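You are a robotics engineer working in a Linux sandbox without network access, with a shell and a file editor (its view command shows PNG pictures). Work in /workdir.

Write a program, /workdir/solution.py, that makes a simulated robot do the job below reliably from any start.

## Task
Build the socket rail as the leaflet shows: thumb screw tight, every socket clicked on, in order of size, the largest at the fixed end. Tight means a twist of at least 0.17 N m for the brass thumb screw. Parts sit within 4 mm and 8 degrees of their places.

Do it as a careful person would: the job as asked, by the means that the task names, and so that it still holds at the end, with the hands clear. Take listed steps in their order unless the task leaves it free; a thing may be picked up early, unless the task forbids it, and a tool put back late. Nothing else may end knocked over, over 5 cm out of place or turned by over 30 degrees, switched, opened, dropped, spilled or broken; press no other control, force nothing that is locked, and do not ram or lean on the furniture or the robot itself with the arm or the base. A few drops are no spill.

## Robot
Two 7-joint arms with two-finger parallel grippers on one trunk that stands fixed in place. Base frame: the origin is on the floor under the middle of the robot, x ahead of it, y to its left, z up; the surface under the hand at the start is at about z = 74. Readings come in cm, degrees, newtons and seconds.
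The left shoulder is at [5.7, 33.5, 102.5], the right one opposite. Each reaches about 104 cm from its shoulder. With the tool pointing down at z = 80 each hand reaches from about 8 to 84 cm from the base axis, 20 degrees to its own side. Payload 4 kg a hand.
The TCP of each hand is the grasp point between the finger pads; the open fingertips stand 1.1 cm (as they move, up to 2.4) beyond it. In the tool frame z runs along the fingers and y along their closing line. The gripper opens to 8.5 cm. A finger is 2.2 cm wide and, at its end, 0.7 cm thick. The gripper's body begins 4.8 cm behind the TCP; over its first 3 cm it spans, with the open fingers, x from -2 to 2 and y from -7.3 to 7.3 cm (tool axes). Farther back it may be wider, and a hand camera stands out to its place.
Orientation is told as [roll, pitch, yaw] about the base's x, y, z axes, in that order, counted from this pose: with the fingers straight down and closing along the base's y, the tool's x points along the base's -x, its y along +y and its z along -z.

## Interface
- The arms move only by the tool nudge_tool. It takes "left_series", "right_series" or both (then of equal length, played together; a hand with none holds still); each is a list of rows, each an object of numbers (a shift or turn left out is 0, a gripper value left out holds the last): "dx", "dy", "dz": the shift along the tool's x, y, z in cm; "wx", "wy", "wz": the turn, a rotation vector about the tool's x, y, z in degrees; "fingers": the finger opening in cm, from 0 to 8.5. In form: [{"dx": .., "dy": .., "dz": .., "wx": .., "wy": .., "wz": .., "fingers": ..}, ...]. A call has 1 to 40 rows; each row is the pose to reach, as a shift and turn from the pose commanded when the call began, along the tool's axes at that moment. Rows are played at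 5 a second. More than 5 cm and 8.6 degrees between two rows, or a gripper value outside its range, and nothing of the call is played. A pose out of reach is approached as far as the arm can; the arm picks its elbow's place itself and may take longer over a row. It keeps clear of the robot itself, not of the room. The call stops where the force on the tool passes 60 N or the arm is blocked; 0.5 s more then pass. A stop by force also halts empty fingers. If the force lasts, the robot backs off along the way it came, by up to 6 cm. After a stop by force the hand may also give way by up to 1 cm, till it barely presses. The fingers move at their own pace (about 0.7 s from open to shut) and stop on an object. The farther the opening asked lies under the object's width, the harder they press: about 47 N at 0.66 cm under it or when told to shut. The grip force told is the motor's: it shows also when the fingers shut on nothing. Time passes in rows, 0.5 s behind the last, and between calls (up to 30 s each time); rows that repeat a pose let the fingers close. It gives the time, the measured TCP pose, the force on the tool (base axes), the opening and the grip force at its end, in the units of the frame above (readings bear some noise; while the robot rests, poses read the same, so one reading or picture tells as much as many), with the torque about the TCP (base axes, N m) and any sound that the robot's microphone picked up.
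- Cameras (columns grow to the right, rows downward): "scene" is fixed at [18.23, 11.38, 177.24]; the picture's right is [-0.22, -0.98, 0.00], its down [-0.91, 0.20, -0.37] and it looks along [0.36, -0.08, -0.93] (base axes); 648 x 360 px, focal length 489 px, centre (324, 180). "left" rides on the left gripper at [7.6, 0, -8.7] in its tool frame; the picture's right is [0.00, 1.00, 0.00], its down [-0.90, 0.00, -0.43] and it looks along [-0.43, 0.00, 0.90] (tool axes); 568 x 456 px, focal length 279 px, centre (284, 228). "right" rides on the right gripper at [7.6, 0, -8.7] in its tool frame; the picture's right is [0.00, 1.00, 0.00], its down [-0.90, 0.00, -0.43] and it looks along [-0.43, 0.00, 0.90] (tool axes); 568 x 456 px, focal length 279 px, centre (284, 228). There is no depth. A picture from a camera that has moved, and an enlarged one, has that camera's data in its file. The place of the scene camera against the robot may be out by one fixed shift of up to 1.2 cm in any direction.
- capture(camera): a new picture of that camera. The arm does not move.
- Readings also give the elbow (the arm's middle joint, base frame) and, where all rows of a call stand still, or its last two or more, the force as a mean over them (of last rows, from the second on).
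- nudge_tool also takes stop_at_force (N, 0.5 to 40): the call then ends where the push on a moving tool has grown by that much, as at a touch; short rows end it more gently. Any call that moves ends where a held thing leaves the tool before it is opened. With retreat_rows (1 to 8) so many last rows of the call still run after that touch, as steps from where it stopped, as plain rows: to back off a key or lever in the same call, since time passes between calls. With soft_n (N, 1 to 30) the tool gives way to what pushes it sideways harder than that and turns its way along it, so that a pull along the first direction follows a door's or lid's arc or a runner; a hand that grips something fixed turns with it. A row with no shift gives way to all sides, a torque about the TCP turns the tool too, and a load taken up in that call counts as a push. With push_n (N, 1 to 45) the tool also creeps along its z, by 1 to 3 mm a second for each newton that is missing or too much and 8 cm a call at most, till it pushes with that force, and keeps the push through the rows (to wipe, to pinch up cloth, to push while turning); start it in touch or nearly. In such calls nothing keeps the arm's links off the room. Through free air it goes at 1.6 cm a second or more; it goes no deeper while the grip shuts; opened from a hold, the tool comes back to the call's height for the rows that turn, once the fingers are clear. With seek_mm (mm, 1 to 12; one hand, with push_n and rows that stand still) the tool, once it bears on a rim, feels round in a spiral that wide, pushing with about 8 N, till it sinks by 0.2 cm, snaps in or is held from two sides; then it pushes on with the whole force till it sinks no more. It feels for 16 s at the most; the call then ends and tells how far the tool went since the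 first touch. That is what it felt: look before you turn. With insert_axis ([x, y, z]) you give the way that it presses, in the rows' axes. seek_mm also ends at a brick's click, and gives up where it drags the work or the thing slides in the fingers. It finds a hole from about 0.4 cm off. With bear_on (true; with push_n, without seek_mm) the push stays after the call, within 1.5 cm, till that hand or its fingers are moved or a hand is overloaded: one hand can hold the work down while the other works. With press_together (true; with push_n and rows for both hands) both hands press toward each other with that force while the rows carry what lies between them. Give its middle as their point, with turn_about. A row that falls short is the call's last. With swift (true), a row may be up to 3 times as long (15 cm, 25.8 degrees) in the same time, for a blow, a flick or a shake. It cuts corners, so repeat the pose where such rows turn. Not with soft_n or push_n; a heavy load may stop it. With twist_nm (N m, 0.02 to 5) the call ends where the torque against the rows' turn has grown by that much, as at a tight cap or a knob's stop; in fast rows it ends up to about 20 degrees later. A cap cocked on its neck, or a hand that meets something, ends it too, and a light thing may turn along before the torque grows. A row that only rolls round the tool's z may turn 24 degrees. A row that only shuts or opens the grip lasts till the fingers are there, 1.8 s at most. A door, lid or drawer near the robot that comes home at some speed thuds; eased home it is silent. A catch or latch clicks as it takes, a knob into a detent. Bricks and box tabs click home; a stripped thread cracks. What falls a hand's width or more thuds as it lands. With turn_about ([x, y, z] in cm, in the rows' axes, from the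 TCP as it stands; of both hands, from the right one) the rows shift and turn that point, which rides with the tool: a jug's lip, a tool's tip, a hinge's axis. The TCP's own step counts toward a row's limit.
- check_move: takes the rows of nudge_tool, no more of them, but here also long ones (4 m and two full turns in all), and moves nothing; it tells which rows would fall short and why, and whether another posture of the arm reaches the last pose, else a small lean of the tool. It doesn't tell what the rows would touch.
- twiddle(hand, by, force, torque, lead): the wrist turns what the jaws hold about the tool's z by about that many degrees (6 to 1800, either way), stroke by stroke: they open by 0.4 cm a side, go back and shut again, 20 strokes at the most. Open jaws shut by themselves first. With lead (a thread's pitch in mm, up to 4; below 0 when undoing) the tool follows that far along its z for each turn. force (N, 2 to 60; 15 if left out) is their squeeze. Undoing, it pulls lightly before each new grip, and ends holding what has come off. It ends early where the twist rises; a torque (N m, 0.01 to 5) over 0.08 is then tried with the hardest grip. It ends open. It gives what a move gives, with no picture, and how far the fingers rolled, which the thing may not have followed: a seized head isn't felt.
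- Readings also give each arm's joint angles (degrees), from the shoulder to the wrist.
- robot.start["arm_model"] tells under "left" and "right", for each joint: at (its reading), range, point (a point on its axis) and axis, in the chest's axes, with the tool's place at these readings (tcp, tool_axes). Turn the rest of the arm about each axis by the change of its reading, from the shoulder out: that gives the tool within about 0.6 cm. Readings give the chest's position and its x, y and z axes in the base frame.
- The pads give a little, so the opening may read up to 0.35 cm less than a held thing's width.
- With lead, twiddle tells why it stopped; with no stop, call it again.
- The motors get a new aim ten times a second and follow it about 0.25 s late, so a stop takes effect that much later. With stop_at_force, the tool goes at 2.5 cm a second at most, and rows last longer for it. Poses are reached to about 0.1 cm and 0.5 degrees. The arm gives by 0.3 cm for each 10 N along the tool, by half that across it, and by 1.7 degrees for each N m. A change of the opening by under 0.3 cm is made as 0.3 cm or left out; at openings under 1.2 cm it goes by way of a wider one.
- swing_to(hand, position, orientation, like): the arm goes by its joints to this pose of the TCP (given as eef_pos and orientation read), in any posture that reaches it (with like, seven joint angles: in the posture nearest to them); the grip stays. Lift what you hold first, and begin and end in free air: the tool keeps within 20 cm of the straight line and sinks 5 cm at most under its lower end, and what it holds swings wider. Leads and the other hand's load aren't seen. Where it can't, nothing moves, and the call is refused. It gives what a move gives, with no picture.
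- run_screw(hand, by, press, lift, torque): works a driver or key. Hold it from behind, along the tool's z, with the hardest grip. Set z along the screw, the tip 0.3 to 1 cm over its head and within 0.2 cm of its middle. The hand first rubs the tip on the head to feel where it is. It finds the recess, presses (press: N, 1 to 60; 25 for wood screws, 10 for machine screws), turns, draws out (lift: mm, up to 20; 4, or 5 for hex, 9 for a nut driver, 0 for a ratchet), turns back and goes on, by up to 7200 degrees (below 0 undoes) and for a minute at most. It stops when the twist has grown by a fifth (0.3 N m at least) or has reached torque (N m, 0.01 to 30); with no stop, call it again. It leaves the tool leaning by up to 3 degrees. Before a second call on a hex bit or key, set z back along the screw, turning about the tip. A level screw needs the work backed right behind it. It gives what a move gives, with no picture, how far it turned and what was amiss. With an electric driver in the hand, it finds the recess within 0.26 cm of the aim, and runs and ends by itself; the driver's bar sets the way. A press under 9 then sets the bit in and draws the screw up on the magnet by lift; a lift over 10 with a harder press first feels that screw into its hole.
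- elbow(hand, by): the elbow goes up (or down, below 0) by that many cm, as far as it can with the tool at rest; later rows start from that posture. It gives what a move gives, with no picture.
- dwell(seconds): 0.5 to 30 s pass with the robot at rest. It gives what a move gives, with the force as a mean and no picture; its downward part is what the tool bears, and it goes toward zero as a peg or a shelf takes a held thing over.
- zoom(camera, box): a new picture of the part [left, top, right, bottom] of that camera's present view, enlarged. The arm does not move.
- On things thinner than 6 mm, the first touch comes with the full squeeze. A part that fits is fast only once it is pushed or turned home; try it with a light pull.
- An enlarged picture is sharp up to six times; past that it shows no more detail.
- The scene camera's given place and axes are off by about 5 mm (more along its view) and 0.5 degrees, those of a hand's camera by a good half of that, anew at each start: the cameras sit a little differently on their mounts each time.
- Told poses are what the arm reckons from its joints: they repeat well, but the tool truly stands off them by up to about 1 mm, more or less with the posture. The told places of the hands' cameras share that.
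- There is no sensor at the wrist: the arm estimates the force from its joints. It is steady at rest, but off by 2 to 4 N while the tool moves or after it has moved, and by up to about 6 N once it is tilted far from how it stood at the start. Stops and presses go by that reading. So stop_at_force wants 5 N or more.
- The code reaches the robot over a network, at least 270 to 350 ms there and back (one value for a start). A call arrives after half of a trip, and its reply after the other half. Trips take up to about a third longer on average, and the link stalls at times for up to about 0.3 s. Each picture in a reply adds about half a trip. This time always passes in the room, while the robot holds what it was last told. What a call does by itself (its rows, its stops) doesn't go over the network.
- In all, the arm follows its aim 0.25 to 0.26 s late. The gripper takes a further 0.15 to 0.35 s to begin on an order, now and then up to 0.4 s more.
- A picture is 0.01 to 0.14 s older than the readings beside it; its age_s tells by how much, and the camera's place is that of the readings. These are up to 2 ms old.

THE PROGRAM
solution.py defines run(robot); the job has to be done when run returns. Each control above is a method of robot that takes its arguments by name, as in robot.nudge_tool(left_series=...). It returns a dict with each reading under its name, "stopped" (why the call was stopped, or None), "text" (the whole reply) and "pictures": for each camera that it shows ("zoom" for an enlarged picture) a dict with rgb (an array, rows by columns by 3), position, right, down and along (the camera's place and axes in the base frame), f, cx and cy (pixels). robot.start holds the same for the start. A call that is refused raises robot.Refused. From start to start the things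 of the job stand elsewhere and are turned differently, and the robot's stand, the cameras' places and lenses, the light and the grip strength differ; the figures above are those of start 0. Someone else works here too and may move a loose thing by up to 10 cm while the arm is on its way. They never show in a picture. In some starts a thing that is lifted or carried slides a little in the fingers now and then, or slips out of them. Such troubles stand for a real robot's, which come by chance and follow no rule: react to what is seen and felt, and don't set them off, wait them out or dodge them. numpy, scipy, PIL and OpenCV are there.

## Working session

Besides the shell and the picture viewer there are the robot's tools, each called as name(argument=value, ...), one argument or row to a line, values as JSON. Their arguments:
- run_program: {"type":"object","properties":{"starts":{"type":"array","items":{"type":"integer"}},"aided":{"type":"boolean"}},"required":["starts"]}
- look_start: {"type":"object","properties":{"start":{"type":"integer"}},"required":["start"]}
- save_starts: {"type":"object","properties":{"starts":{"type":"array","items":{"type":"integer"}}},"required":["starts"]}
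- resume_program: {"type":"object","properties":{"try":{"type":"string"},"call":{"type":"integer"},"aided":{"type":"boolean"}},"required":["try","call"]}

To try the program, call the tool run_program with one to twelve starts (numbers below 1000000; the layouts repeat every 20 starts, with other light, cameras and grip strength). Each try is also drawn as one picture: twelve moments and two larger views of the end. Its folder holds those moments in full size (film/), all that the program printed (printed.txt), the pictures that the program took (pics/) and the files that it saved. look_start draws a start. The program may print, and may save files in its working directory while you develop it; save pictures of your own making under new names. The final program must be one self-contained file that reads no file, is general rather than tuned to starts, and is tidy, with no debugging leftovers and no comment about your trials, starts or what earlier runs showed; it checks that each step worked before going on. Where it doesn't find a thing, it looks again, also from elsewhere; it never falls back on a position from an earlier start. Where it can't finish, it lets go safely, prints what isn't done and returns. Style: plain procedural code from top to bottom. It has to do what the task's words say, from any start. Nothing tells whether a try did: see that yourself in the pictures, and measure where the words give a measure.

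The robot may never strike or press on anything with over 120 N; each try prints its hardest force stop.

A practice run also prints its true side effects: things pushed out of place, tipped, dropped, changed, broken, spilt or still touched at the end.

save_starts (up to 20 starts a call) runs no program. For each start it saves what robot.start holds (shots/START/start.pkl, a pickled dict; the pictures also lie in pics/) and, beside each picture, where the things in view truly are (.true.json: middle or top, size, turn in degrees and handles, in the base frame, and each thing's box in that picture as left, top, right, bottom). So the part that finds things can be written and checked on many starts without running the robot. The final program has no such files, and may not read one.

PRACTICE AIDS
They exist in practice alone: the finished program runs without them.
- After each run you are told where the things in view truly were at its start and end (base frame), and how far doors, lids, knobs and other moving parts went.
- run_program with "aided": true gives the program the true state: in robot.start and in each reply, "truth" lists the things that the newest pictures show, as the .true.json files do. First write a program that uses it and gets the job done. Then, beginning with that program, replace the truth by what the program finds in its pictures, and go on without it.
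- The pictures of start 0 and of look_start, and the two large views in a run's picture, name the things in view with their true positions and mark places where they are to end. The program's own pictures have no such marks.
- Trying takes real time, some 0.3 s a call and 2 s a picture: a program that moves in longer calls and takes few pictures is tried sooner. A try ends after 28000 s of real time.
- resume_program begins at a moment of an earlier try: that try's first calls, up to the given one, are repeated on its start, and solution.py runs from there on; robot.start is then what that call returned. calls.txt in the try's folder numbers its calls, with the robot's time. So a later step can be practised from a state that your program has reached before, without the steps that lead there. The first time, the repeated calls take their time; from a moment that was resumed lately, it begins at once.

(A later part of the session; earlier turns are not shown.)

```bash
cd /workdir && cat src/p11*.py src/p12*.py src/x_log.py; cat dev.py ed.py tr.sh t21.py; nproc; ls runs
```

```text
# ---------------------------------------------------------------- the steps of the leaflet

def in_rail_axes(part):
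    return relative(part, world['rail']['p'], world['rail']['Q'])


def on_track(part):
    """Whether a clip or the stop stands lengthwise on the loading block or in the slot."""
    local = in_rail_axes(part)
    x, y, z = local['p']
    return (part['kind'] in ('clip', 'stop') and -5.5 < x < RAIL_LENGTH and abs(y) < 0.7 and abs(z - RAIL_FLOOR) < 0.3
            and tilt_of(part) < 6 and abs(local['Q'][0, 0]) > 0.94)


def clear_rail(spared):
    """Takes whatever lies loose on the rail or on its loading block away."""
    for part in list(world['parts']):
        x, y, _ = np.vstack(pieces_of(in_rail_axes(part))).T
        if part['kind'] != 'lump' and not spared(part) and ((-7 < x) & (x < RAIL_LENGTH + 2) & (abs(y) < 2.3)).any():
            if any(part is other for other in world['parts']):
                make_handy(part, hand_for(part['p']))


def confirm(hand, part, tolerance):
    """Enters a part as mounted if it shows at its place."""
    seen = refit(hand, part)
    if not seen or distance(seen['p'], part['p']) > tolerance:
        raise Setback(f'the {part["name"]} does not show at its place')
    world['mounted'].append(seen)


def slide(hand, part, x, overrun):
    """Slides a part that is on the track to the place x along the rail, and returns it as it should then stand."""
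    rail = world['rail']
    along = rail['Q'][:, 0]
    width = 1.24 if part['kind'] == 'clip' else 2.4
    Q = pointing_down(heading(along) + 180 * (hand == 'right'))
    part = dict(part, shape=SHAPES[part['kind'] + ' top'], Q=frame(Z, part['Q'][:, 1] * np.sign(part['Q'][:, 0] @ along)))
    p, Q = part['p'] + (1.35 + fingertip(width)) * Z, part['Q'] @ rail['Q'].T @ Q
    q, good = hover_postures(hand, p[None], Q[None], height_map(0.9))
    if not good[0]:
        raise Setback(f'the {hand} hand does not reach the {part["name"]}')
    hold = grasp(part, dict(relative(part, p, Q), hand=hand, width=width, opening=width + 1.3, posture=q[0]))
    level = carried(hold, *tool(hand))['p'][2] - rail['p'][2]
    start = in_rail_axes(part)['p'][0]
    for station in [start] + [s for s in (2.5, 12, 22) if start < s < x - 2] + [x + overrun]:
        p, Q = tool_for(hold, dict(part, p=placed(rail, [station, 0, level]), Q=rail['Q']))
        if nudge(hand, p, Q, stop_at_force=15)['stopped']:
            break
    reached = in_rail_axes(carried(hold, *tool(hand)))['p'][0]
    if not overrun and abs(reached - x) < 0.4:
        settle(hand, p, Q)
    part = dict(part, p=placed(rail, [reached, 0, RAIL_FLOOR]), Q=rail['Q'])
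    world['place'] = middle(part)
    let_go(hand, width + 1.0)
    if abs(reached - x) > 0.3:
        raise Setback(f'the {part["name"]} stuck {x - reached:.1f} cm before its place')
    set_fingers(hand, 8.5)
    return part


def mount_runner(name):
    """Sets a clip or the stop on the loading block and slides it to its place."""
    rail = world['rail']
    along = rail['Q'][:, 0]
    clear_rail(lambda part: part['name'] == name and on_track(part))
    if not any(map(on_track, loose(name))):
        goal = {'spots': [placed(rail, [-3.1, 0, RAIL_FLOOR])], 'tilt': 0, 'along': along,
                'yaws': heading(along) + np.arange(0, 360, 90)}
        fetch(name, 'right', goal)
        set_down(goal)
    part = max(filter(on_track, loose(name)), key=lambda part: part['p'] @ along)
    place = RAIL_LENGTH - CLIP_LENGTH * (len(world['mounted']) + 0.5) if name == 'clip' else THREAD_AT
    shoulder = world['arms']['right']['point'][1]
    farthest = max(x for x in range(35) if distance(placed(rail, x * X)[:2], shoulder[:2]) < 68)
    hand = 'right' if place < farthest else 'left'
    if hand == 'left' and in_rail_axes(part)['p'][0] < farthest - 6:
        moved = slide('right', part, farthest - 3, 0)
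        forget(part)
        part = moved
        world['parts'].insert(0, part)
    moved = slide(hand, part, place, 0.25 * (name == 'clip'))
    forget(part)
    confirm(hand, moved, 0.3)


def mount_screw(name):
    """Drops the thumb screw through the stop into the thread, and turns it tight."""
    hand, stop = 'right', world['mounted'][-1]
    floor = stop['p']

    def in_stop(part):
        return part['name'] == name and distance(part['p'], floor) < 0.8 and tilt_of(part) < 12

    clear_rail(in_stop)
    if not any(map(in_stop, loose(name))):
        goal = {'spots': [floor], 'tilt': 0, 'yaws': range(0, 360, 15), 'strain': 0.6}
        fetch(name, hand, goal)
        p, Q = carry_to(goal)
        screw = carried(world['held'], p, Q)
        world['place'] = middle(screw)
        refit_held(hand)
        axis = carried(world['held'], *tool(hand))['Q'][:, 2]
        upright = turn(unit(np.cross(axis, Z)), angle(axis, Z)) @ tool(hand)[1]
        p = floor + (HEIGHTS['stop'] + 0.3) * Z - upright @ world['held']['p']
        nudge(hand, p + Z, upright, stop_at_force=10)
        settle(hand, p, upright)
        command('nudge_tool', **{hand + '_series': [{'dz': 0}] * 3}, push_n=8, seek_mm=4, insert_axis=(-Z @ upright).tolist())
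        screw = carried(world['held'], *tool(hand))
        if not in_stop(screw):
            raise Setback('the screw did not go into the stop')
        world['parts'].insert(0, dict(screw, p=floor, Q=np.eye(3)))
        let_go(hand, 4.0)
    screw = next(filter(in_stop, loose(name)))
    Q = pointing_down(heading(world['rail']['Q'][:, 0]) + 180)
    p = screw['p'] + (3.25 + fingertip(2.44)) * Z
    q, good = hover_postures(hand, p[None], Q[None], height_map(0.9))
    if not good[0]:
        raise Setback('the hand does not reach the screw')
    grasp(screw, dict(relative(screw, p, Q), hand=hand, width=2.44, opening=3.8, posture=q[0]))
    tight = 0
    for _ in range(6):
        reply = command('twiddle', hand=hand, by=900, force=20, torque=0.3, lead=1)
        tight = tight + 1 if 'torque asked for' in reply['text'] else 0
        if tight == 2:
            break
    let_go(hand, 4.0)
    if tight < 2:
        raise Setback('the screw does not come tight')
    set_fingers(hand, 8.5)
    forget(screw)
    confirm(hand, dict(screw, p=floor - THREAD_DEPTH * Z, Q=np.eye(3)), 0.3)


def push(hand, force, degrees=0.0, about=(0, 0, 0)):
    """Pushes along the tool's z, turning about the vertical through a point of the tool."""
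    axis = Z @ tool(hand)[1]
    rows = [dict(zip(('wx', 'wy', 'wz'), (axis * degrees * share).tolist())) for share in (0.5, 1, 1, 1, 1)]
    return command('nudge_tool', **{hand + '_series': rows}, push_n=force, turn_about=list(map(float, about)))


def set_on_stud(hand, index, yaw):
    """Lowers the held socket on its stud and turns it until the square drops in. Returns what was heard."""
    for _ in range(3):
        clip = world['mounted'][index]
        seat = placed(clip, PLATE_TOP * Z)
        Q = pointing_down(yaw)
        over = seat + 5.0 * Z - Q @ world['held']['p']
        go(hand, over - 3.0 * Q[:, 0], Q)
        clip = world['mounted'][index] = refit(hand, clip, world['mounted'][10:] + [carried(world['held'], *tool(hand))]) or clip
        seat = placed(clip, PLATE_TOP * Z)
        nudge(hand, over + 5 * world['rail']['Q'][:, 1], Q)
        refit_held(hand)
        hold = world['held']
        if angle(hold['Q'][:, 2], -Z) > 10:
            raise Setback(f'the {hold["name"]} has turned in the fingers')
        socket = dict(hold, p=seat + 1.7 * Z, Q=frame(Z, pointing_down(yaw - 40) @ hold['Q'][:, 1]))
        p, Q = tool_for(hold, socket)
        nudge(hand, p + 3.3 * Z, Q)
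        nudge(hand, p, Q, stop_at_force=10)
        settle(hand, p, Q)
        text = nudge(hand, p - 1.2 * Z, Q, step=0.3, stop_at_force=6)['text']
        first = None
        for degrees in [0] + [6] * 15:
            text += push(hand, 8, degrees, hold['p'])['text']
            height = carried(hold, *tool(hand))['p'][2] - seat[2]
            first = height if first is None else first
            if height < max(0.8, min(first, 1.4) - 0.22):
                return text + push(hand, 10, -degrees / 2, hold['p'])['text']
        nudge(hand, tool(hand)[0] + 4 * Z)
    raise Setback(f'the {world["held"]["name"]} does not drop over its stud')


def mount_socket(name):
    """Sets a socket on its stud and presses it down until it clicks."""
    index = len(world['mounted']) - 10
    seat = placed(world['mounted'][index], PLATE_TOP * Z)
    hand = 'left' if seat[1] > -6 else 'right'
    yaw = heading(world['rail']['Q'][:, 0]) + 180 * (hand == 'right')
    width = SOCKET_WIDTHS[index]

    def on_stud(part):
        return part['name'] == name and distance(part['p'], seat) < 0.9 and tilt_of(part) < 8

    clear_rail(on_stud)
    text = ''
    if not any(map(on_stud, loose(name))):
        fetch(name, hand, {'spots': [seat], 'tilt': 0, 'yaws': [yaw], 'strain': 0.01, 'pad spots': [(0, 0.5)],
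                           'grips': [(2.9 * Z, y, width, 0) for y in ALL_ROUND]})
        world['place'] = seat + 2 * Z
        text = set_on_stud(hand, index, yaw)
        socket = carried(world['held'], *tool(hand))
        nudge(hand, tool(hand)[0] + 0.25 * Z)
        world['parts'].insert(0, dict(socket, Q=np.eye(3)))
        world['held'] = None
        set_fingers(hand, width + 0.5)
        nudge(hand, tool(hand)[0] + 3 * Z, stop_at_force=20)
    socket = loose(name)[0]
    seat = np.r_[socket['p'][:2], placed(world['mounted'][index], PLATE_TOP * Z)[2]]
    opening = width - 1.1
    top = seat + (HEIGHTS['socket'] + fingertip(opening)) * Z
    make_way_for(hand)
    if distance(tool(hand)[0], top) > 4:
        go(hand, top + 2.5 * Z, pointing_down(yaw))
    set_fingers(hand, opening)
    nudge(hand, top + 1.5 * Z, pointing_down(yaw), stop_at_force=10)
    text += nudge(hand, top, pointing_down(yaw), step=0.3, stop_at_force=8)['text']
    for force in (15, 25, 35, 45):
        if 'snap' not in text:
            text += push(hand, force)['text']
    proud = tool(hand)[0][2] - top[2]
    nudge(hand, top + 6 * Z, pointing_down(yaw))
    if 'snap' not in text or abs(proud) > 0.3:
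        raise Setback(f'the {name} did not click home')
    set_fingers(hand, 8.5)
    forget(socket)
    confirm(hand, dict(socket, p=seat, Q=np.eye(3)), 0.3)


# ---------------------------------------------------------------- the job

def make_safe():
    """Sets down what is held and draws the working hand up from the bench."""
    if world['held']:
        hand = world['held']['hand']
        try:
            nudge(hand, tool(hand)[0] + 4 * Z, stop_at_force=20)
            part = carried(world['held'], *tool(hand))
            set_down(free_ground(hand, part, 0 if tilt_of(part) < 45 and part['kind'] != 'screw' else 90))
        except Setback:
            if world['held']:
                nudge(hand, tool(hand)[0] - 15 * Z, stop_at_force=6)
            world['held'] = None
    for hand in HANDS:
        if tool(hand)[0][2] < BOARD_HEIGHT + 9:
            let_go(hand, reading(hand, 'grip_width') + 0.8)


def attempt(name):
    """Tries a step of the leaflet until it is done; tells whether it is."""
    mount = {'clip': mount_runner, 'stop': mount_runner, 'screw': mount_screw}.get(name, mount_socket)
    for retry in range(8):
        try:
            if retry:
                make_safe()
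                look_at(world['place'])
            if retry or missing():
                take_stock()
            mount(name)
            return True
        except Setback as setback:
            print(f'{name}: {setback}')
    return False


def run(robot):
    world.clear()
    world.update(robot=robot, reading=robot.start, rail=None, parts=[], mounted=[], held=None,
                 arms={hand: make_arm(robot.start, hand) for hand in HANDS},
                 pads={hand: {'p': np.zeros(3), 'Q': np.eye(3)} for hand in HANDS})
    world['parked'] = {hand: reading(hand, 'joint angles') for hand in HANDS}
    try:
        for hand in HANDS:
            make_way_for(hand)
            calibrate_camera(hand)
        locate_rail()
        world['place'] = world['rail']['p']
        for name in STEPS:
            if not attempt(name):
                break
        make_safe()
        for hand in HANDS:
            make_way_for(hand)
    except Setback as setback:
        print(setback)
    left = STEPS[len(world['mounted']):]
    print('Not mounted: ' + ', '.join(left) if left else 'The socket rail is built.')


import pickle as _pk, time as _tm, traceback as _tb
np.set_printoptions(precision=2,suppress=True,linewidth=170)
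_LOG=[]; _NOTES=[]; _TXT=[]; _DEPTH=[0]
def _say(*a): _TXT.append(' '*_DEPTH[0]+' '.join(map(str,a)))
def _light(p):
    if isinstance(p,dict): return {k:_light(v) for k,v in p.items() if k not in('views','rgb','soft','maps','clear') and (k!='shape' or p.get('kind')=='lump')}|({'shape_name':next((n for n in SHAPES if SHAPES[n] is p['shape']),None)} if 'shape' in p else {})
    if isinstance(p,(list,tuple)): return [_light(x) for x in p]
    if callable(p): return None
    return p
def _state(): return _light({k:v for k,v in world.items() if k in('rail','parts','mounted','held','parked','pads','place')})|{'reading':{k:x for k,x in world['reading'].items() if k not in('pictures','text','truth','arm_model')}}
def _d(x):
    if isinstance(x,dict) and 'kind' in x: return f"<{x['name']} {middle(x)} t{angle(x['Q'][:,2],Z):.0f} m{x.get('match',0):.2f}/{x.get('detail',0):.2f}"+(f" {x['hand']} w{x['width']:.2f} o{x['opening']:.1f} c{x.get('cost',0):.1f}" if 'hand' in x else '')+'>'
    if isinstance(x,dict): return '{tilt %s}'%x['tilt'] if 'tilt' in x else '{}'
    if isinstance(x,np.ndarray) and x.ndim==2: return 'Q'
    if isinstance(x,(list,tuple)): return '['+' '.join(map(_d,x[:3]))+']'
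    return '' if callable(x) else str(x)
_mv=make_view
def make_view(hand,picture):
    v=_mv(hand,picture)
    pic=dict(picture); pic['rgb']=cv2.imencode('.jpg',picture['rgb'][...,::-1],[1,96,cv2.IMWRITE_JPEG_SAMPLING_FACTOR,cv2.IMWRITE_JPEG_SAMPLING_FACTOR_444])[1]
    v['n']=len(_LOG); _say('view',v['n'])
    _LOG.append(dict(hand=hand,pic=pic,r={k:x for k,x in world['reading'].items() if k not in('pictures','text','truth','arm_model')},pads={k:world['pads'][hand][k] for k in 'pQ'}))
    return v
_cmd=command; _N=[0]
def command(name,**k):
    _N[0]+=1
    try: return _cmd(name,**k)
    finally:
        r=world['reading']; h=k.get('hand') or ('left' if 'left_series' in k else 'right')
        if name not in('zoom','capture') and (name!='swing_to' or r.get('stopped') or 'heard' in r['text']):
            ex=[l[:110] for l in r['text'].split('\n') if any(w in l for w in('heard','stopped','rolled','went since'))]
            _say(f'#{_N[0]}',name[:5],h[0],{a:b for a,b in k.items() if a in('stop_at_force','push_n','seek_mm')} or '',reading(h,'eef_pos'),reading(h,'orientation'),'F',reading(h,'ft_force'),'Mz',reading(h,'moment')[2],'w',reading(h,'grip_width'),*ex)
def _wrap(name):
    f=globals()[name]
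    def g(*a,**k):
        _say(f'> {name} #{_N[0]}',*map(_d,a)); _DEPTH[0]+=1; rec=dict(f=name,a=_light(a) if name!='survey' else None,v0=len(_LOG),n=_N[0],state=_state()); _NOTES.append(rec); t=_tm.process_time()
        try:
            r=f(*a,**k); rec['r']=_light(r); rec['after']=_state()
            if name=='refit_held': _say('= held',_d(world['held']),world['held']['p'],'axis',world['held']['Q'][:,2],'was',rec['state']['held']['p'],rec['state']['held']['Q'][:,2])
            elif name=='look_at': _say('=',*[_d(p) for p in world['parts'] if distance(middle(p)[:2],a[0][:2])<6])
            elif name=='locate_rail': _say('= rail',world['rail']['p'],heading(world['rail']['Q'][:,0]),world['rail']['match'],world['rail']['give'])
            elif name=='refit': _say('=',_d(r),r and r['p']-a[1]['p'])
            elif name in('plan_grip',): _say('=',_d(r),'%.1fs'%(_tm.process_time()-t))
            return r
        except Setback as e: rec['e']=str(e); _say('!!',e); raise
        finally: _DEPTH[0]-=1; rec['v1']=len(_LOG)
    globals()[name]=g
for _n in 'look_at survey take_stock locate_rail refit refit_held plan_grip grasp set_down make_handy slide mount_runner mount_screw mount_socket set_on_stud make_safe confirm'.split(): _wrap(_n)
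_run=run
def run(robot):
    try: _run(robot)
    except Exception: print(_tb.format_exc()[-900:])
    finally:
        _pk.dump(dict(views=_LOG,notes=_NOTES),open('log.pkl','wb')); open('trace.txt','w').write('\n'.join(_TXT)+'\n')
        print('calls',_N[0],'views',len(_LOG),'cpu',round(_tm.process_time()))
import pickle,glob,json,time,os,sys
for f in sorted(glob.glob('/workdir/src/p[0-9]*.py')): exec(compile(open(f).read(),f,'exec'))
from mont import mont
np.set_printoptions(precision=2,suppress=True,linewidth=170)
def overlay(v,parts,k=1,gam=.7,wire=()):
    im=cv2.resize((255*(v['rgb']/255.)**gam).astype('uint8'),None,fx=k,fy=k,interpolation=cv2.INTER_CUBIC)
    for pt in (parts if isinstance(parts,list) else [parts]):
        s=seen_edges(v,pt)
        for u,o in zip(s['pixels'],s['outline']): cv2.circle(im,tuple(np.round(((u+.5)*k-.5)*8).astype(int)),6,(0,255,0) if o else (0,200,255),-1,cv2.LINE_AA,3)
    for pc in wire:
        m=cv2.resize(silhouette(v,[pc]).astype('uint8'),None,fx=k,fy=k,interpolation=0); cv2.drawContours(im,cv2.findContours(m,cv2.RETR_LIST,1)[0],-1,(255,0,255),1)
    return im
def truth_of(s):
    T={}
    for f in glob.glob(f'/workdir/shots/{s%20}/pics/*.true.json'):
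        for t in json.load(open(f))['things']: T[tuple(t['centre'])]=t
    return list(T.values())
class FakeRobot:
    Refused=RuntimeError
def fake(s):
    R=FakeRobot(); R.start=pickle.load(open(f'/workdir/shots/{s%20}/start.pkl','rb'))
    world.clear(); world.update(robot=R,reading=R.start,arms={h:make_arm(R.start,h) for h in HANDS},pads={h:dict(p=np.zeros(3),Q=np.eye(3)) for h in HANDS},parts=[],mounted=[],held=None,rail=None); world['parked']={h:reading(h,'joint angles') for h in HANDS}
def lview(l):
    world['reading']=l['r']; return make_view(l['hand'],l['pic'])
def maskim(v):
    im=(v['rgb']*.6).astype('uint8')
    for c,col in (('red',(255,0,0)),('blue',(0,80,255)),('brass',(255,255,0)),('dark',(0,255,0))):
        m=colour_mask(v,c); im[m]=im[m]//2+np.array(col,'uint8')//2
    im[v['clear']==0]=v['rgb'][v['clear']==0]//2+np.array([60,0,90],'uint8')
    return im
def desc(p): return f"{p['kind']:6s} {middle(p)} tilt {tilt_of(p):4.0f} d {2.8*p.get('wide',1):.2f} m {p.get('match',0):.2f} {p.get('detail',0):.2f} {'' if p.get('legible',True) else 'ILLEGIBLE'}"
def compare(s,parts,verbose=True):
    T=truth_of(s); out=[]
    for p in parts:
        t=min(T,key=lambda t:np.linalg.norm(middle(p)-t['centre'])); d=np.linalg.norm(middle(p)-t['centre'])
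        bad=p['kind']=='lump' or (d<2 and (p['kind'] not in t['name'] or d>.5 or abs(t['tilt']-tilt_of(p))>15)) or p.get('match',0)<.65
        if verbose or bad: print('  ','BAD' if bad else '   ',desc(p),*(('|',t['name'][:12],round(d,2),t['tilt']) if d<2 else ()))
    print('  counts',{k:sum(p['kind']==k for p in parts) for k in list(COLOURS)+['lump']})
def loadlog(run):
    D=pickle.load(open(f'/workdir/runs/{run}/log.pkl','rb')); s=int(run.split('start')[1]); fake(s)
    for n in D['notes']:
        if n[0]=='rail': world['rail']=dict(p=n[1],Q=n[2],shape=SHAPES['rail'],colour=None)
    return D,s
def getview(D,n):
    l=D['views'][n]; world['reading']=l['r']; world['pads'][l['hand']]=l['pads']
    return make_view(l['hand'],dict(l['pic'],rgb=np.ascontiguousarray(cv2.imdecode(l['pic']['rgb'],1)[...,::-1])))
def heavy(p):
    if isinstance(p,dict):
        p={k:heavy(v) for k,v in p.items()}
        if p.get('shape_name'): p['shape']=SHAPES[p['shape_name']]
        return p
    return [heavy(x) for x in p] if isinstance(p,list) else p
def load(run):
    D=pickle.load(open(f'/workdir/runs/{run}/log.pkl','rb')); fake(int(run.split('start')[1])); return D
def restore(rec,key='state'): world.update(heavy(rec[key])); return heavy(rec['a'])
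def sub(f,a,b):
    import glob
    f=glob.glob(f'/workdir/src/{f}*')[0]
    s=open(f).read(); assert s.count(a)==1,(f,a,s.count(a)); open(f,'w').write(s.replace(a,b))
def redef(f,name,text):
    import glob,re
    f=glob.glob(f'/workdir/src/{f}*')[0]
    s=open(f).read(); m=re.search(r'^def '+name+r'\(.*?(?=^\S|\Z)',s,re.S|re.M); 
    i=s.index('def '+name+'(') if s.startswith('def '+name+'(') else s.index('\ndef '+name+'(')+1
    m=re.compile(r'\n(?=\S)').search(s,i); j=m.end() if m else len(s)
    open(f,'w').write(s[:i]+(text.strip('\n')+'\n\n\n' if text else '')+s[j:])
#!/bin/bash
# tr.sh run from to
sed -n "$2,$3p" runs/$1/trace.txt | grep -v "> plan_grip\|^ *view\|> refit" | sed 's/stop_at_force/saf/; s/; the commanded.*//; s/stopped in row \([0-9]*\) ([a-z]* hand): the force on the tool changed.*/TOUCH/; s/  */ /g; s/nudge //; s/\[ /[/g; s/ \]/]/g' | cut -c1-${4:-170}
exec(open('dev.py').read())
def swing(hand,p,Q,q):
    print('    ',p,q.round(),'lean %.0f'%angle(Q[:,2],-Z))
for run in sys.argv[1:]:
    D=load(run); seen=0
    for r in D['notes']:
        if r['f']=='set_down' and 'refused' in r.get('e',''):
            a=restore(r); h=world['held']['hand']
            calls=[l for l in open(f'runs/{run}/calls.txt')][r['n']-1:r['n']+6]
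            print(run,r['n'],'from',tool(h)[0],reading(h,'joint angles'),[c.split()[3:] for c in calls]); carry_to(a[0]); seen+=1
            if seen>7: break
2
002_start0
003_start0
004_start0
005_start0
006_start0
007_start0
007_start1
007_start2
007_start3
007_start4
007_start5
007_start6
007_start7
007_start8
007_start9
008_start0
009_start0
010_start0
011_start0
012_start10
012_start11
012_start12
012_start19
013_start0
013_start1
```

```bash
cd /workdir && head -20 runs/013_start0/calls.txt && ls -la runs/013_start0 runs/013_start1 | head -40 && python3 - <<'E'
import re,collections
for r in ('013_start0','013_start1'):
    L=[l.split() for l in open(f'runs/{r}/calls.txt')]
    print(L[5])
E
ls -la --time-style=full-iso runs/013_start0/pics | sed -n '4,8p;$p'
```

```text
1 4.5 s swing_to
2 6.4 s swing_to
3 7.5 s nudge_tool
4 9.7 s swing_to
5 12.2 s swing_to
6 13.7 s swing_to
7 14.4 s zoom
8 14.9 s zoom
9 18.6 s swing_to
10 20.5 s swing_to
11 21.7 s nudge_tool
12 24.8 s swing_to
13 26.9 s swing_to
14 27.3 s zoom
15 27.9 s zoom
16 31.6 s swing_to
17 33.6 s swing_to
18 34.6 s nudge_tool
19 37.2 s swing_to
20 38.5 s swing_to
runs/013_start0:
total 25496
drwxr-xr-x  4 agent agent     4096 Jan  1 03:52 .
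drwxr-xr-x 27 agent agent     4096 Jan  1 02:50 ..
-rw-r--r--  1 agent agent    34386 Jan  1  1970 calls.txt
drwxr-xr-x  2 agent agent     4096 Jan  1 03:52 film
-rw-r--r--  1 agent agent  1483560 Jan  1  1970 film.png
-rw-r--r--  1 agent agent 24336004 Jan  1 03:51 log.pkl
drwxr-xr-x  2 agent agent    20480 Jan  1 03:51 pics
-rw-r--r--  1 agent agent      938 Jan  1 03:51 printed.txt
-rw-r--r--  1 agent agent    81062 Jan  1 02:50 solution.py
-rw-r--r--  1 agent agent   125819 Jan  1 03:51 trace.txt

runs/013_start1:
total 44908
drwxr-xr-x  4 agent agent     4096 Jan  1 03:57 .
drwxr-xr-x 27 agent agent     4096 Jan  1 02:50 ..
-rw-r--r--  1 agent agent    42796 Jan  1  1970 calls.txt
drwxr-xr-x  2 agent agent     4096 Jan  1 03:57 film
-rw-r--r--  1 agent agent  1407575 Jan  1  1970 film.png
-rw-r--r--  1 agent agent 44289917 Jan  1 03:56 log.pkl
drwxr-xr-x  2 agent agent    36864 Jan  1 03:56 pics
-rw-r--r--  1 agent agent      608 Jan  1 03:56 printed.txt
-rw-r--r--  1 agent agent    81062 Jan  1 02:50 solution.py
-rw-r--r--  1 agent agent   100670 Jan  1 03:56 trace.txt
['6', '13.7', 's', 'swing_to']
['6', '12.8', 's', 'zoom']
-rw-r--r-- 1 agent agent    194 1970-01-01 00:00:00.000000000 +0000 000_left.json
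-rw-r--r-- 1 agent agent 386034 1970-01-01 00:00:00.000000000 +0000 000_left.png
-rw-r--r-- 1 agent agent    193 1970-01-01 00:00:00.000000000 +0000 000_right.json
-rw-r--r-- 1 agent agent 325156 1970-01-01 00:00:00.000000000 +0000 000_right.png
-rw-r--r-- 1 agent agent    193 1970-01-01 00:00:00.000000000 +0000 000_scene.json
-rw-r--r-- 1 agent agent 369057 1970-01-01 00:00:00.000000000 +0000 986_zoom.png
```

```bash
cd /workdir && python3 - <<'E'
import re,collections
for r in ('013_start0','013_start1'):
    L=[l.split() for l in open(f'runs/{r}/calls.txt')]
    t0=0; T=collections.Counter(); N=collections.Counter()
    for l in L:
        try: t=float(l[1])
        except: print(l); continue
        T[l[3]]+=t-t0; N[l[3]]+=1; t0=t
    print(r,{k:(N[k],round(T[k])) for k in N})
E
cat runs/013_start0/printed.txt; cat runs/013_start1/printed.txt; grep -n "^> mount\|^> take_stock\|^> locate" runs/013_start0/trace.txt | head -60
```

```text
013_start0 {'swing_to': (592, 1427), 'nudge_tool': (713, 1472), 'zoom': (222, 93), 'capture': (16, 7), 'twiddle': (3, 130)}
013_start1 {'swing_to': (948, 2463), 'nudge_tool': (571, 1132), 'zoom': (209, 87), 'capture': (198, 82), 'twiddle': (3, 131)}
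clip: the fingers closed to 0.0 cm on the clip
socket 21: swing_to was refused: it found no way there; nothing moved
socket 21: swing_to was refused: it found no way there; nothing moved
socket 17: swing_to was refused: it found no way there; nothing moved
socket 17: swing_to was refused: it found no way there; nothing moved
socket 10: swing_to was refused: it found no way there; nothing moved
socket 10: swing_to was refused: it found no way there; nothing moved
socket 10: swing_to was refused: it found no way there; nothing moved
socket 10: swing_to was refused: it found no way there; nothing moved
socket 10: swing_to was refused: it found no way there; nothing moved
socket 10: swing_to was refused: it found no way there; nothing moved
socket 10: swing_to was refused: it found no way there; nothing moved
socket 10: swing_to was refused: it found no way there; nothing moved
Not mounted: socket 10
calls 1561 views 238 cpu 47
clip: the clip is not where it was
socket 21: swing_to was refused: it found no way there; nothing moved
socket 17: swing_to was refused: it found no way there; nothing moved
socket 15: the socket 15 does not show at its place
socket 15: the socket 15 is not to be found
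socket 15: the socket 15 is not to be found
socket 15: the socket 15 is not to be found
socket 15: the socket 15 is not to be found
socket 15: the socket 15 is not to be found
socket 15: the socket 15 is not to be found
socket 15: the socket 15 is not to be found
Not mounted: socket 15, socket 13, socket 10
calls 1932 views 407 cpu 74
7:> locate_rail #15
27:> take_stock #65
130:> mount_runner #244 clip
167:> take_stock #266
185:> mount_runner #303 clip
257:> mount_runner #356 clip
323:> mount_runner #409 clip
372:> mount_runner #444 clip
419:> mount_runner #475 clip
464:> mount_runner #507 clip
506:> mount_runner #537 clip
547:> mount_runner #571 clip
585:> mount_runner #605 stop
623:> mount_screw #633 screw
689:> mount_socket #692 socket 24
739:> mount_socket #735 socket 22
790:> mount_socket #781 socket 21
830:> take_stock #821
831:> mount_socket #821 socket 21
864:> take_stock #867
865:> mount_socket #867 socket 21
909:> mount_socket #902 socket 19
953:> mount_socket #937 socket 17
1016:> take_stock #1003
1017:> mount_socket #1003 socket 17
1081:> take_stock #1068
1082:> mount_socket #1068 socket 17
1176:> mount_socket #1150 socket 15
1224:> mount_socket #1189 socket 13
1296:> mount_socket #1254 socket 10
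1367:> take_stock #1317
1368:> mount_socket #1317 socket 10
1408:> take_stock #1353
1409:> mount_socket #1353 socket 10
1449:> take_stock #1389
1450:> mount_socket #1389 socket 10
1490:> take_stock #1425
1491:> mount_socket #1425 socket 10
1531:> take_stock #1461
1532:> mount_socket #1461 socket 10
1572:> take_stock #1497
1573:> mount_socket #1497 socket 10
1612:> take_stock #1532
1613:> mount_socket #1532 socket 10
```

```bash
cd /workdir && python3 t21.py 013_start0 012_start10 2>&1 | head -80
```

```text
013_start0 790 from [69.01 34.91 81.57] [11.  47.9  0.9 88.  46.5 35.7 86.8] [['nudge_tool'], ['swing_to'], ['swing_to'], ['swing_to'], ['nudge_tool'], ['swing_to'], ['swing_to']]
     [69.01 34.91 82.87] [11. 47.  1. 88. 45. 37. 89.] lean 31
     [64.9  34.83 83.42] [  2.  38.   0. 104.  30.  13.  78.] lean 27
     [64.08 34.82 83.53] [ -5.  37.  -6. 107.  32.  10.  71.] lean 28
     [63.26 34.8  83.63] [ -3.  36.   1. 110. 150.  -6. -53.] lean 29
     [62.43 34.79 83.74] [ -6.  35.   0. 113. 106.  -8. -14.] lean 31
     [60.79 34.75 83.94] [-12.  35.   0. 118.  75. -18.   8.] lean 36
     [58.32 34.71 84.04] [-21.  38.   0. 126.  63. -38.   7.] lean 47
     [55.86 34.66 83.74] [-30.  48.   0. 133.  59. -61.   1.] lean 60
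     [55.86 34.66 83.24] [-30.  46.   0. 133.  60. -60.  -1.] lean 60
013_start0 839 from [55.9  33.3  80.88] [ 26.1  53.5  -0.1 133.8 -53.4 -64.4  -6.8] [['swing_to'], ['swing_to'], ['swing_to'], ['swing_to'], ['swing_to'], ['nudge_tool'], ['nudge_tool']]
     [55.9  33.3  82.18] [ 26.  51.  -0. 134. -54. -63.  -5.] lean 60
     [56.04 33.49 82.77] [ 22.  41.  -0. 126. -72. -42.  -4.] lean 47
     [56.18 33.67 83.29] [ 16.  35.   0. 119. -96. -27.   3.] lean 35
     [56.32 33.86 83.78] [   7.   31.    0.  116. -132.  -17.   20.] lean 25
     [56.36 33.92 83.9 ] [   3.   31.   -0.  115. -148.  -14.   31.] lean 23
     [56.41 33.98 83.97] [   7.   31.    9.  116.  -13.   13. -111.] lean 22
     [56.55 34.17 83.98] [-10.  31.   0. 117. -58.  17. -79.] lean 27
     [56.6  34.23 83.46] [-14.  31.   0. 117. -67.  22. -75.] lean 30
013_start0 846 from [56.34 33.87 87.91] [  -3.3   26.5   -9.2  113.1 -147.5  -22.3   31.5] [['nudge_tool'], ['nudge_tool'], ['nudge_tool'], ['swing_to'], ['swing_to'], ['swing_to'], ['swing_to']]
     [56.1  34.23 84.96] [-14.  31.   0. 118. -68.  22. -74.] lean 30
     [56.1  34.23 83.46] [-14.  31.   0. 118. -68.  22. -74.] lean 30
013_start0 978 from [58.84 43.15 79.74] [-21.7  56.1  -0.2 136.6  19.5 -71.8   5.4] [['swing_to'], ['swing_to'], ['swing_to'], ['swing_to'], ['nudge_tool'], ['swing_to'], ['swing_to']]
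     [58.84 43.15 82.16] [-22.  51.  -0. 138.  20. -68.   4.] lean 60
     [58.97 43.08 82.53] [-27.  46.  -0. 132.  37. -52.  11.] lean 54
     [59.09 43.   82.89] [-28.  41.  -0. 125.  55. -40.  13.] lean 48
     [59.22 42.93 83.27] [-27.  38.  -0. 119.  76. -31.  10.] lean 42
     [59.41 42.81 83.83] [-22.  35.  -0. 113. 109. -21.   2.] lean 32
     [59.6  42.7  84.25] [-13.  33.   0. 111. 154. -13. -18.] lean 25
     [59.66 42.66 84.31] [-11.  33.  -2. 111.   8.  11. 136.] lean 25
     [59.79 42.59 84.27] [ -3.  34.  -0. 113.  67.  14.  90.] lean 30
     [59.79 42.59 82.58] [ -3.  34.  -0. 113.  68.  14.  89.] lean 30
013_start0 986 from [59.64 42.7  88.26] [ -8.2  28.7   7.1 108.9 152.7 -19.6 -17.9] [['nudge_tool'], ['nudge_tool'], ['nudge_tool'], ['nudge_tool'], ['swing_to'], ['swing_to'], ['swing_to']]
     [57.74 39.04 88.32] [ -6.  25.   6. 119. 123. -10.  15.] lean 31
     [57.17 37.91 87.85] [ -4.  25.   5. 125.  50.  -7.  91.] lean 35
     [57.02 37.58 87.17] [  0.  26.   6. 127.   6. -10. 137.] lean 37
     [57.05 37.63 86.9 ] [ -3.  27.  -0. 127. 162.  11. -18.] lean 37
     [57.89 39.1  84.98] [  1.  31.   1. 123. 116.  12.  32.] lean 34
     [58.68 40.54 84.78] [ -0.  32.   0. 118.  83.  13.  70.] lean 32
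     [59.79 42.59 83.56] [ -3.  35.   0. 114.  71.  14.  85.] lean 30
     [59.79 42.59 82.58] [ -3.  34.  -0. 113.  68.  14.  89.] lean 30
013_start0 1043 from [56.71 43.44 79.69] [-24.9  57.2  -1.  139.8  21.4 -75.2   8. ] [['swing_to'], ['swing_to'], ['nudge_tool'], ['swing_to'], ['swing_to'], ['swing_to'], ['nudge_tool']]
     [56.71 43.44 82.09] [-25.  52.  -1. 141.  22. -72.   6.] lean 60
     [56.86 43.4  82.47] [-31.  46.  -1. 134.  41. -54.  11.] lean 55
     [57.01 43.36 82.8 ] [-33.  41.  -1. 126.  62. -41.   9.] lean 49
     [57.17 43.31 83.19] [-31.  38.  -1. 119.  85. -34.   4.] lean 42
     [57.4  43.25 83.77] [-25.  35.  -0. 112. 117. -26.  -3.] lean 30
     [57.62 43.19 84.24] [-15.  32.   0. 112. 152. -16. -15.] lean 23
     [57.7  43.17 84.32] [-14.  32.  -3. 113.   4.  12. 141.] lean 24
     [57.78 43.15 84.34] [ -8.  32.  -0. 115.  36.  10. 115.] lean 26
     [57.85 43.13 84.3 ] [ -4.  32.  -0. 117.  75.  13.  82.] lean 30
     [57.85 43.13 82.59] [ -4.  32.   0. 117.  76.  13.  81.] lean 30
013_start0 1051 from [57.6  43.19 88.3 ] [-11.7  27.5   4.8 109.6 155.5 -22.6 -18.9] [['nudge_tool'], ['nudge_tool'], ['swing_to'], ['zoom'], ['swing_to'], ['swing_to'], ['swing_to']]
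     [55.83 39.24 88.35] [ -9.  24.   4. 120. 132. -12.   8.] lean 29
     [55.28 38.01 87.84] [ -7.  24.   3. 126.  75.  -7.  68.] lean 33
     [55.17 37.76 86.78] [  3.  25.   9. 129.  16.  -9. 129.] lean 35
     [55.25 37.92 86.44] [ -4.  26.  -1. 129. 156.  10. -10.] lean 35
     [56.01 39.62 85.54] [ -0.  28.   1. 124. 103.  11.  48.] lean 32
     [57.35 42.63 83.57] [ -3.  33.   0. 118.  82.  13.  74.] lean 30
     [57.35 42.63 82.59] [ -3.  32.   0. 118.  78.  13.  78.] lean 30
013_start0 1289 from [39.82 16.29 80.34] [ 49.   38.4   0.2 115.6  41.6  44.9  36.1] [['nudge_tool'], ['nudge_tool'], ['nudge_tool'], ['nudge_tool'], ['swing_to'], ['zoom'], ['swing_to']]
     [39.82 16.29 82.8 ] [ 49.  35.   0. 115.  39.  48.  40.] lean 30
     [39.66 16.05 83.62] [  63.   52.    0.  106.   49.   73. -155.] lean 59
     [39.66 16.05 83.55] [  63.   52.    0.  106.   49.   73. -161.] lean 60
     [39.66 16.05 82.25] [  63.   52.    0.  106.   49.   73. -161.] lean 60
Traceback (most recent call last):
  File "/workdir/t21.py", line 7, in <module>
    if r['f']=='set_down' and 'refused' in r.get('e',''):
       ~^^^^^
TypeError: tuple indices must be integers or slices, not str
```

```bash
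cd /workdir && grep -n "^> mount_s" runs/013_start1/trace.txt | head -12; ./tr.sh 013_start0 689 790 190
```

```text
596:> mount_screw #595 screw
664:> mount_socket #654 socket 24
711:> mount_socket #693 socket 22
759:> mount_socket #733 socket 21
799:> mount_socket #781 socket 21
872:> mount_socket #845 socket 19
967:> mount_socket #925 socket 17
1001:> mount_socket #963 socket 17
1045:> mount_socket #999 socket 15
1198:> mount_socket #1203 socket 15
1252:> mount_socket #1324 socket 15
1306:> mount_socket #1445 socket 15
> mount_socket #692 socket 24
 = <socket 24 [0. 0. 2.8] t180 m0.79/0.00 left w3.50 o4.8 c-0.3> 0.1s
 > grasp #692 <socket 24 [62.17 26.67 77.19] t0 m0.79/0.00> <socket 24 [0. 0. 2.8] t180 m0.79/0.00 left w3.50 o4.8 c-0.3>
 #696 l [27.05 36. 102.] [0.1 0. 134.8] F [-0.1 1.1 0.3] Mz -0.01 w 8.52
 = <socket 24 [62.18 26.67 77.19] t0 m0.76/0.23> [0.01 -0. -0.]
 #700 l [62.23 26.69 86.48] [0.2 0.2 -179.9] F [0.7 1.8 0.6] Mz -0.28 w 4.83
 #701 l {'saf': 8} [62.07 26.74 83.02] [0. -0.4 -179.9] F [1.9 1.9 -1.] Mz -0.11 w 4.8
 #702 l {'saf': 8} [62.29 26.6 80.] [-0.2 0.2 179.8] F [-1.9 0.5 -0.4] Mz -0.04 w 4.8
 #703 l [62.29 26.63 80.04] [-0.1 0.2 179.8] F [-1.8 0.5 -0.6] Mz -0.06 w 3.45
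 #704 l [62.27 26.57 83.52] [-0.2 0.2 179.8] F [-0.2 1.2 -2.6] Mz -0.19 w 3.45
 > set_on_stud #704 left 0 89.99628779616584
 = <clip [54.24 19.13 77.17] t0 m0.65/0.52 right w1.23 o2.5 c-0.3> [-0.04 -0.11 -0.]
 #708 l [49.34 19.17 86.77] [0. 0.1 90.] F [1.3 0.6 -1.9] Mz -0.12 w 3.45
 = held <socket 24 [-0.11 -0. 2.79] t179 m0.85/0.24 left w3.45 o4.8 c-0.3> [-0.12 -0. 4.69] axis [0.01 -0. -1.] was [-0.11 0. 4.75] [-0. 0. -1.]
 #710 l [54.17 19.12 86.83] [0.2 0.5 50.1] F [0.5 -0.3 -1.9] Mz -0.22 w 3.45
 #711 l {'saf': 10} [54.21 19.04 83.54] [-0.3 0.3 49.7] F [-0.7 1.3 -1.2] Mz -0.14 w 3.45
 #712 l {'saf': 15} [54.23 19.03 83.5] [0.2 0.5 50.2] F [-1.3 0.5 -0.7] Mz -0.18 w 3.45
 #713 l {'saf': 15} [54.13 19.06 83.55] [-0.1 0.9 50.2] F [0. 0.1 -1.4] Mz -0.18 w 3.45
 #714 l {'saf': 15} [54.16 19.16 83.49] [-0.3 0.3 49.7] F [-0.1 0.1 -1.6] Mz -0.18 w 3.45
 #715 l {'saf': 6} [54.29 19.13 83.25] [-0.2 0.2 49.7] F [1. -0.2 -0.9] Mz -0.25 w 3.45 TOUCH
 #716 l {'push_n': 8} [54.29 19.12 83.21] [0.2 0.5 50.3] F [0.9 0.3 6.] Mz -0.21 w 3.45
 #717 l {'push_n': 8} [54.29 19.12 83.21] [0.1 0.4 55.8] F [0. 1.2 6.9] Mz -0.26 w 3.45
 #718 l {'push_n': 8} [54.28 19.11 83.21] [0.1 0.4 61.9] F [-0.6 1.5 5.8] Mz -0.22 w 3.45
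 #719 l {'push_n': 8} [54.27 19.12 83.21] [0. 0.4 67.9] F [-0.4 2.4 6.1] Mz -0.22 w 3.45
 #720 l {'push_n': 8} [54.29 19.14 83.2] [0.2 0.6 74.] F [-0.7 3.2 6.6] Mz -0.2 w 3.45
 #721 l {'push_n': 8} [54.31 19.14 83.2] [0.3 0.7 80.1] F [-0.7 2.6 6.7] Mz -0.25 w 3.45
 #722 l {'push_n': 8} [54.29 19.13 83.21] [0. 0.7 86.] F [-0.6 2.1 7.2] Mz -0.24 w 3.45
 #723 l {'push_n': 8} [54.27 19.09 82.69] [0. 0.6 92.] F [0.2 1.4 4.9] Mz -0.18 w 3.45
 #724 l {'push_n': 10} [54.27 19.08 82.39] [-0.1 0.5 89.1] F [-1.8 1.2 7.7] Mz -0.13 w 3.45
 #725 l [54.25 19.08 82.4] [-0.3 0.5 89.1] F [0.8 0.4 3.] Mz -0.16 w 3.45
 #726 l [54.27 19.08 82.41] [0. 0.5 89.] F [0.6 0.1 -1.4] Mz -0.15 w 3.96
 #727 l {'saf': 20} [54.2 19.11 85.24] [-0.1 0.5 89.] F [1.7 0.7 -0.9] Mz -0.22 w 3.96
 #728 l [54.2 19.11 85.2] [0. 0.5 89.] F [1.6 0.7 -1.] Mz -0.21 w 2.37
 #729 l {'saf': 10} [54.32 19.15 84.77] [-0.1 0. 90.] F [2.6 0.8 -0.2] Mz -0.09 w 2.37
 #730 l {'saf': 8} [54.36 19.14 83.8] [0.3 -0.1 90.] F [1.1 2.1 0.7] Mz -0.13 w 2.37 TOUCH
 #731 l {'push_n': 15} [54.37 19.12 83.65] [0.1 -0.1 90.] F [-2. 2.8 14.5] Mz -0.1 w 2.4
 #732 l {'push_n': 25} [54.39 19.13 83.24] [0.2 0. 90.] F [-4.1 3.5 24.9] Mz -0.16 w 2.49 heard: snap
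 #733 l [54.21 19.16 87.89] [0. 0. 90.] F [2.5 2.9 -0.6] Mz -0.11 w 2.37
 #734 l [54.17 19.15 87.93] [0. 0. 90.] F [2.2 2.8 0.1] Mz -0.11 w 8.52
 > confirm #734 left <socket 24 [54.28 19.16 79.02] t0 m0.85/0.24 left w3.45 o4.8 c-0.3> 0.3
 = <socket 24 [54.29 19.11 79.02] t0 m0.66/0.22 left w3.45 o4.8 c-0.3> [0.01 -0.05 -0.]
> mount_socket #735 socket 22
 = <socket 22 [0. 0. 2.83] t180 m0.86/0.00 left w3.23 o4.5 c-0.3> 0.1s
 > grasp #735 <socket 22 [70.06 8.29 77.16] t0 m0.86/0.00> <socket 22 [0. 0. 2.83] t180 m0.86/0.00 left w3.23 o4.5 c-0.3>
 #736 l [54.17 19.15 87.93] [0. 0. 90.] F [2.2 2.8 0.] Mz -0.13 w 8.52
 = <socket 22 [70.13 8.27 77.15] t0 m0.89/0.26> [0.06 -0.02 -0.]
 #742 l [70.1 8.32 86.46] [0.1 0. 149.8] F [1.2 0.3 -1.] Mz -0.15 w 4.53
 #743 l {'saf': 8} [70.11 8.23 82.98] [0.1 -0.1 150.3] F [0.7 1.1 0.9] Mz -0.11 w 4.53
 #744 l {'saf': 8} [70.13 8.25 80.04] [0.1 0. 149.8] F [0.2 2.1 1.2] Mz -0.08 w 4.53
 #745 l [70.15 8.28 80.05] [0. 0. 149.8] F [0.6 2.8 1.6] Mz -0.11 w 3.21
 #746 l [70.12 8.31 83.53] [0.1 0. 149.8] F [1.2 1.5 -1.8] Mz -0.1 w 3.21
 > set_on_stud #746 left 1 89.99628779616584
 = <clip [54.24 15.29 77.17] t0 m0.66/0.29 right w1.23 o2.5 c-0.3> [-0.01 -0.15 -0.]
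 #753 l [49.22 15.4 87.02] [0. 0.1 90.4] F [1.1 2.3 -1.3] Mz -0.25 w 3.21
 = held <socket 22 [-0.02 -0. 2.77] t179 m0.86/0.24 left w3.21 o4.5 c-0.3> [-0.05 -0. 4.67] axis [0.02 -0. -1.] was [-0.01 0. 4.8] [-0. 0. -1.]
 #755 l [54.35 15.38 86.69] [0. 1. 49.9] F [0.6 -0.1 0.] Mz -0.11 w 3.21
 #756 l {'saf': 10} [54.23 15.27 83.51] [0. 1. 50.] F [-0.2 1.2 -1.] Mz -0.05 w 3.21
 #757 l {'saf': 15} [54.24 15.25 83.58] [0.2 0.5 50.] F [0.3 2. -1.1] Mz -0.09 w 3.21
 #758 l {'saf': 15} [54.26 15.38 83.5] [-0.1 1. 50.] F [-0.3 2.9 -1.] Mz -0.03 w 3.21
 #759 l {'saf': 15} [54.28 15.36 83.46] [0. 1. 50.] F [0.2 3.2 -0.8] Mz -0.02 w 3.21
 #760 l {'saf': 6} [54.27 15.23 83.19] [0. 1. 50.] F [-0.2 2.8 1.] Mz 0.0 w 3.21 TOUCH
 #761 l {'push_n': 8} [54.28 15.23 83.18] [0. 1. 50.] F [-1.4 3.3 6.2] Mz -0.01 w 3.21
 #762 l {'push_n': 8} [54.26 15.22 83.18] [-0.3 0.8 55.6] F [-1.9 3.3 6.8] Mz -0.02 w 3.21
 #763 l {'push_n': 8} [54.27 15.24 83.18] [-0.2 0.8 61.8] F [-2.7 2.4 6.] Mz -0.02 w 3.21
 #764 l {'push_n': 8} [54.28 15.23 83.17] [-0.1 0.8 67.8] F [-1.7 2.6 6.] Mz -0.05 w 3.21
 #765 l {'push_n': 8} [54.28 15.23 83.15] [-0.1 0.8 73.8] F [-2.6 1.5 7.2] Mz -0.05 w 3.21
 #766 l {'push_n': 8} [54.28 15.23 83.14] [0. 0.8 79.6] F [-3.2 2.3 6.] Mz -0.12 w 3.21
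 #767 l {'push_n': 8} [54.26 15.24 83.1] [-0.2 0.8 85.9] F [-1.8 2.1 4.9] Mz -0.07 w 3.21
 #768 l {'push_n': 8} [54.29 15.24 83.04] [-0.1 0.8 92.] F [-2. 2.8 5.7] Mz -0.1 w 3.21
 #769 l {'push_n': 8} [54.29 15.23 82.59] [0. 0.8 97.7] F [-1.8 1.7 3.9] Mz -0.06 w 3.21
 #770 l {'push_n': 10} [54.31 15.2 82.43] [0. 0.8 94.9] F [-2.5 2.8 8.7] Mz -0.1 w 3.21
 #771 l [54.31 15.22 82.43] [0. 0.9 94.9] F [-1.3 1.3 4.2] Mz -0.09 w 3.21
 #772 l [54.3 15.22 82.44] [0. 0.8 94.8] F [0.1 2. 0.] Mz -0.09 w 3.75
 #773 l {'saf': 20} [54.26 15.22 85.22] [-0.1 0.8 94.8] F [-0.1 0.4 0.4] Mz -0.12 w 3.75
 #774 l [54.23 15.23 85.17] [0. 0.8 94.8] F [-0.1 0.4 0.4] Mz -0.14 w 2.16
 #775 l {'saf': 10} [54.31 15.25 84.86] [-0.3 0. 89.9] F [-0.4 0.4 -0.5] Mz -0.12 w 2.16
 #776 l {'saf': 8} [54.35 15.11 83.79] [0.2 -0.1 89.9] F [-0.4 1.9 1.3] Mz -0.12 w 2.16 TOUCH
 #777 l {'push_n': 15} [54.39 15.11 83.43] [0.3 0. 89.9] F [-3.6 2.9 12.4] Mz -0.1 w 2.19
 #778 l {'push_n': 25} [54.36 15.12 83.27] [0.2 0. 90.] F [-7.6 4.4 25.2] Mz -0.12 w 1.95 heard: snap
 #779 l [54.25 15.23 86.52] [-0.1 0.1 90.] F [1.5 -0.8 1.9] Mz -0.1 w 2.07 stopped in row 3 (left hand): the held thing left the tool
 #780 l [54.24 15.23 86.52] [-0.1 0.1 90.] F [1.6 -0.8 1.6] Mz -0.08 w 8.52
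 > confirm #780 left <socket 22 [54.31 15.18 79.02] t0 m0.86/0.24 left w3.21 o4.5 c-0.3> 0.3
 = <socket 22 [54.3 15.17 79.02] t0 m0.60/0.22 left w3.21 o4.5 c-0.3> [-0.01 -0.01 0.]
> mount_socket #781 socket 21
```

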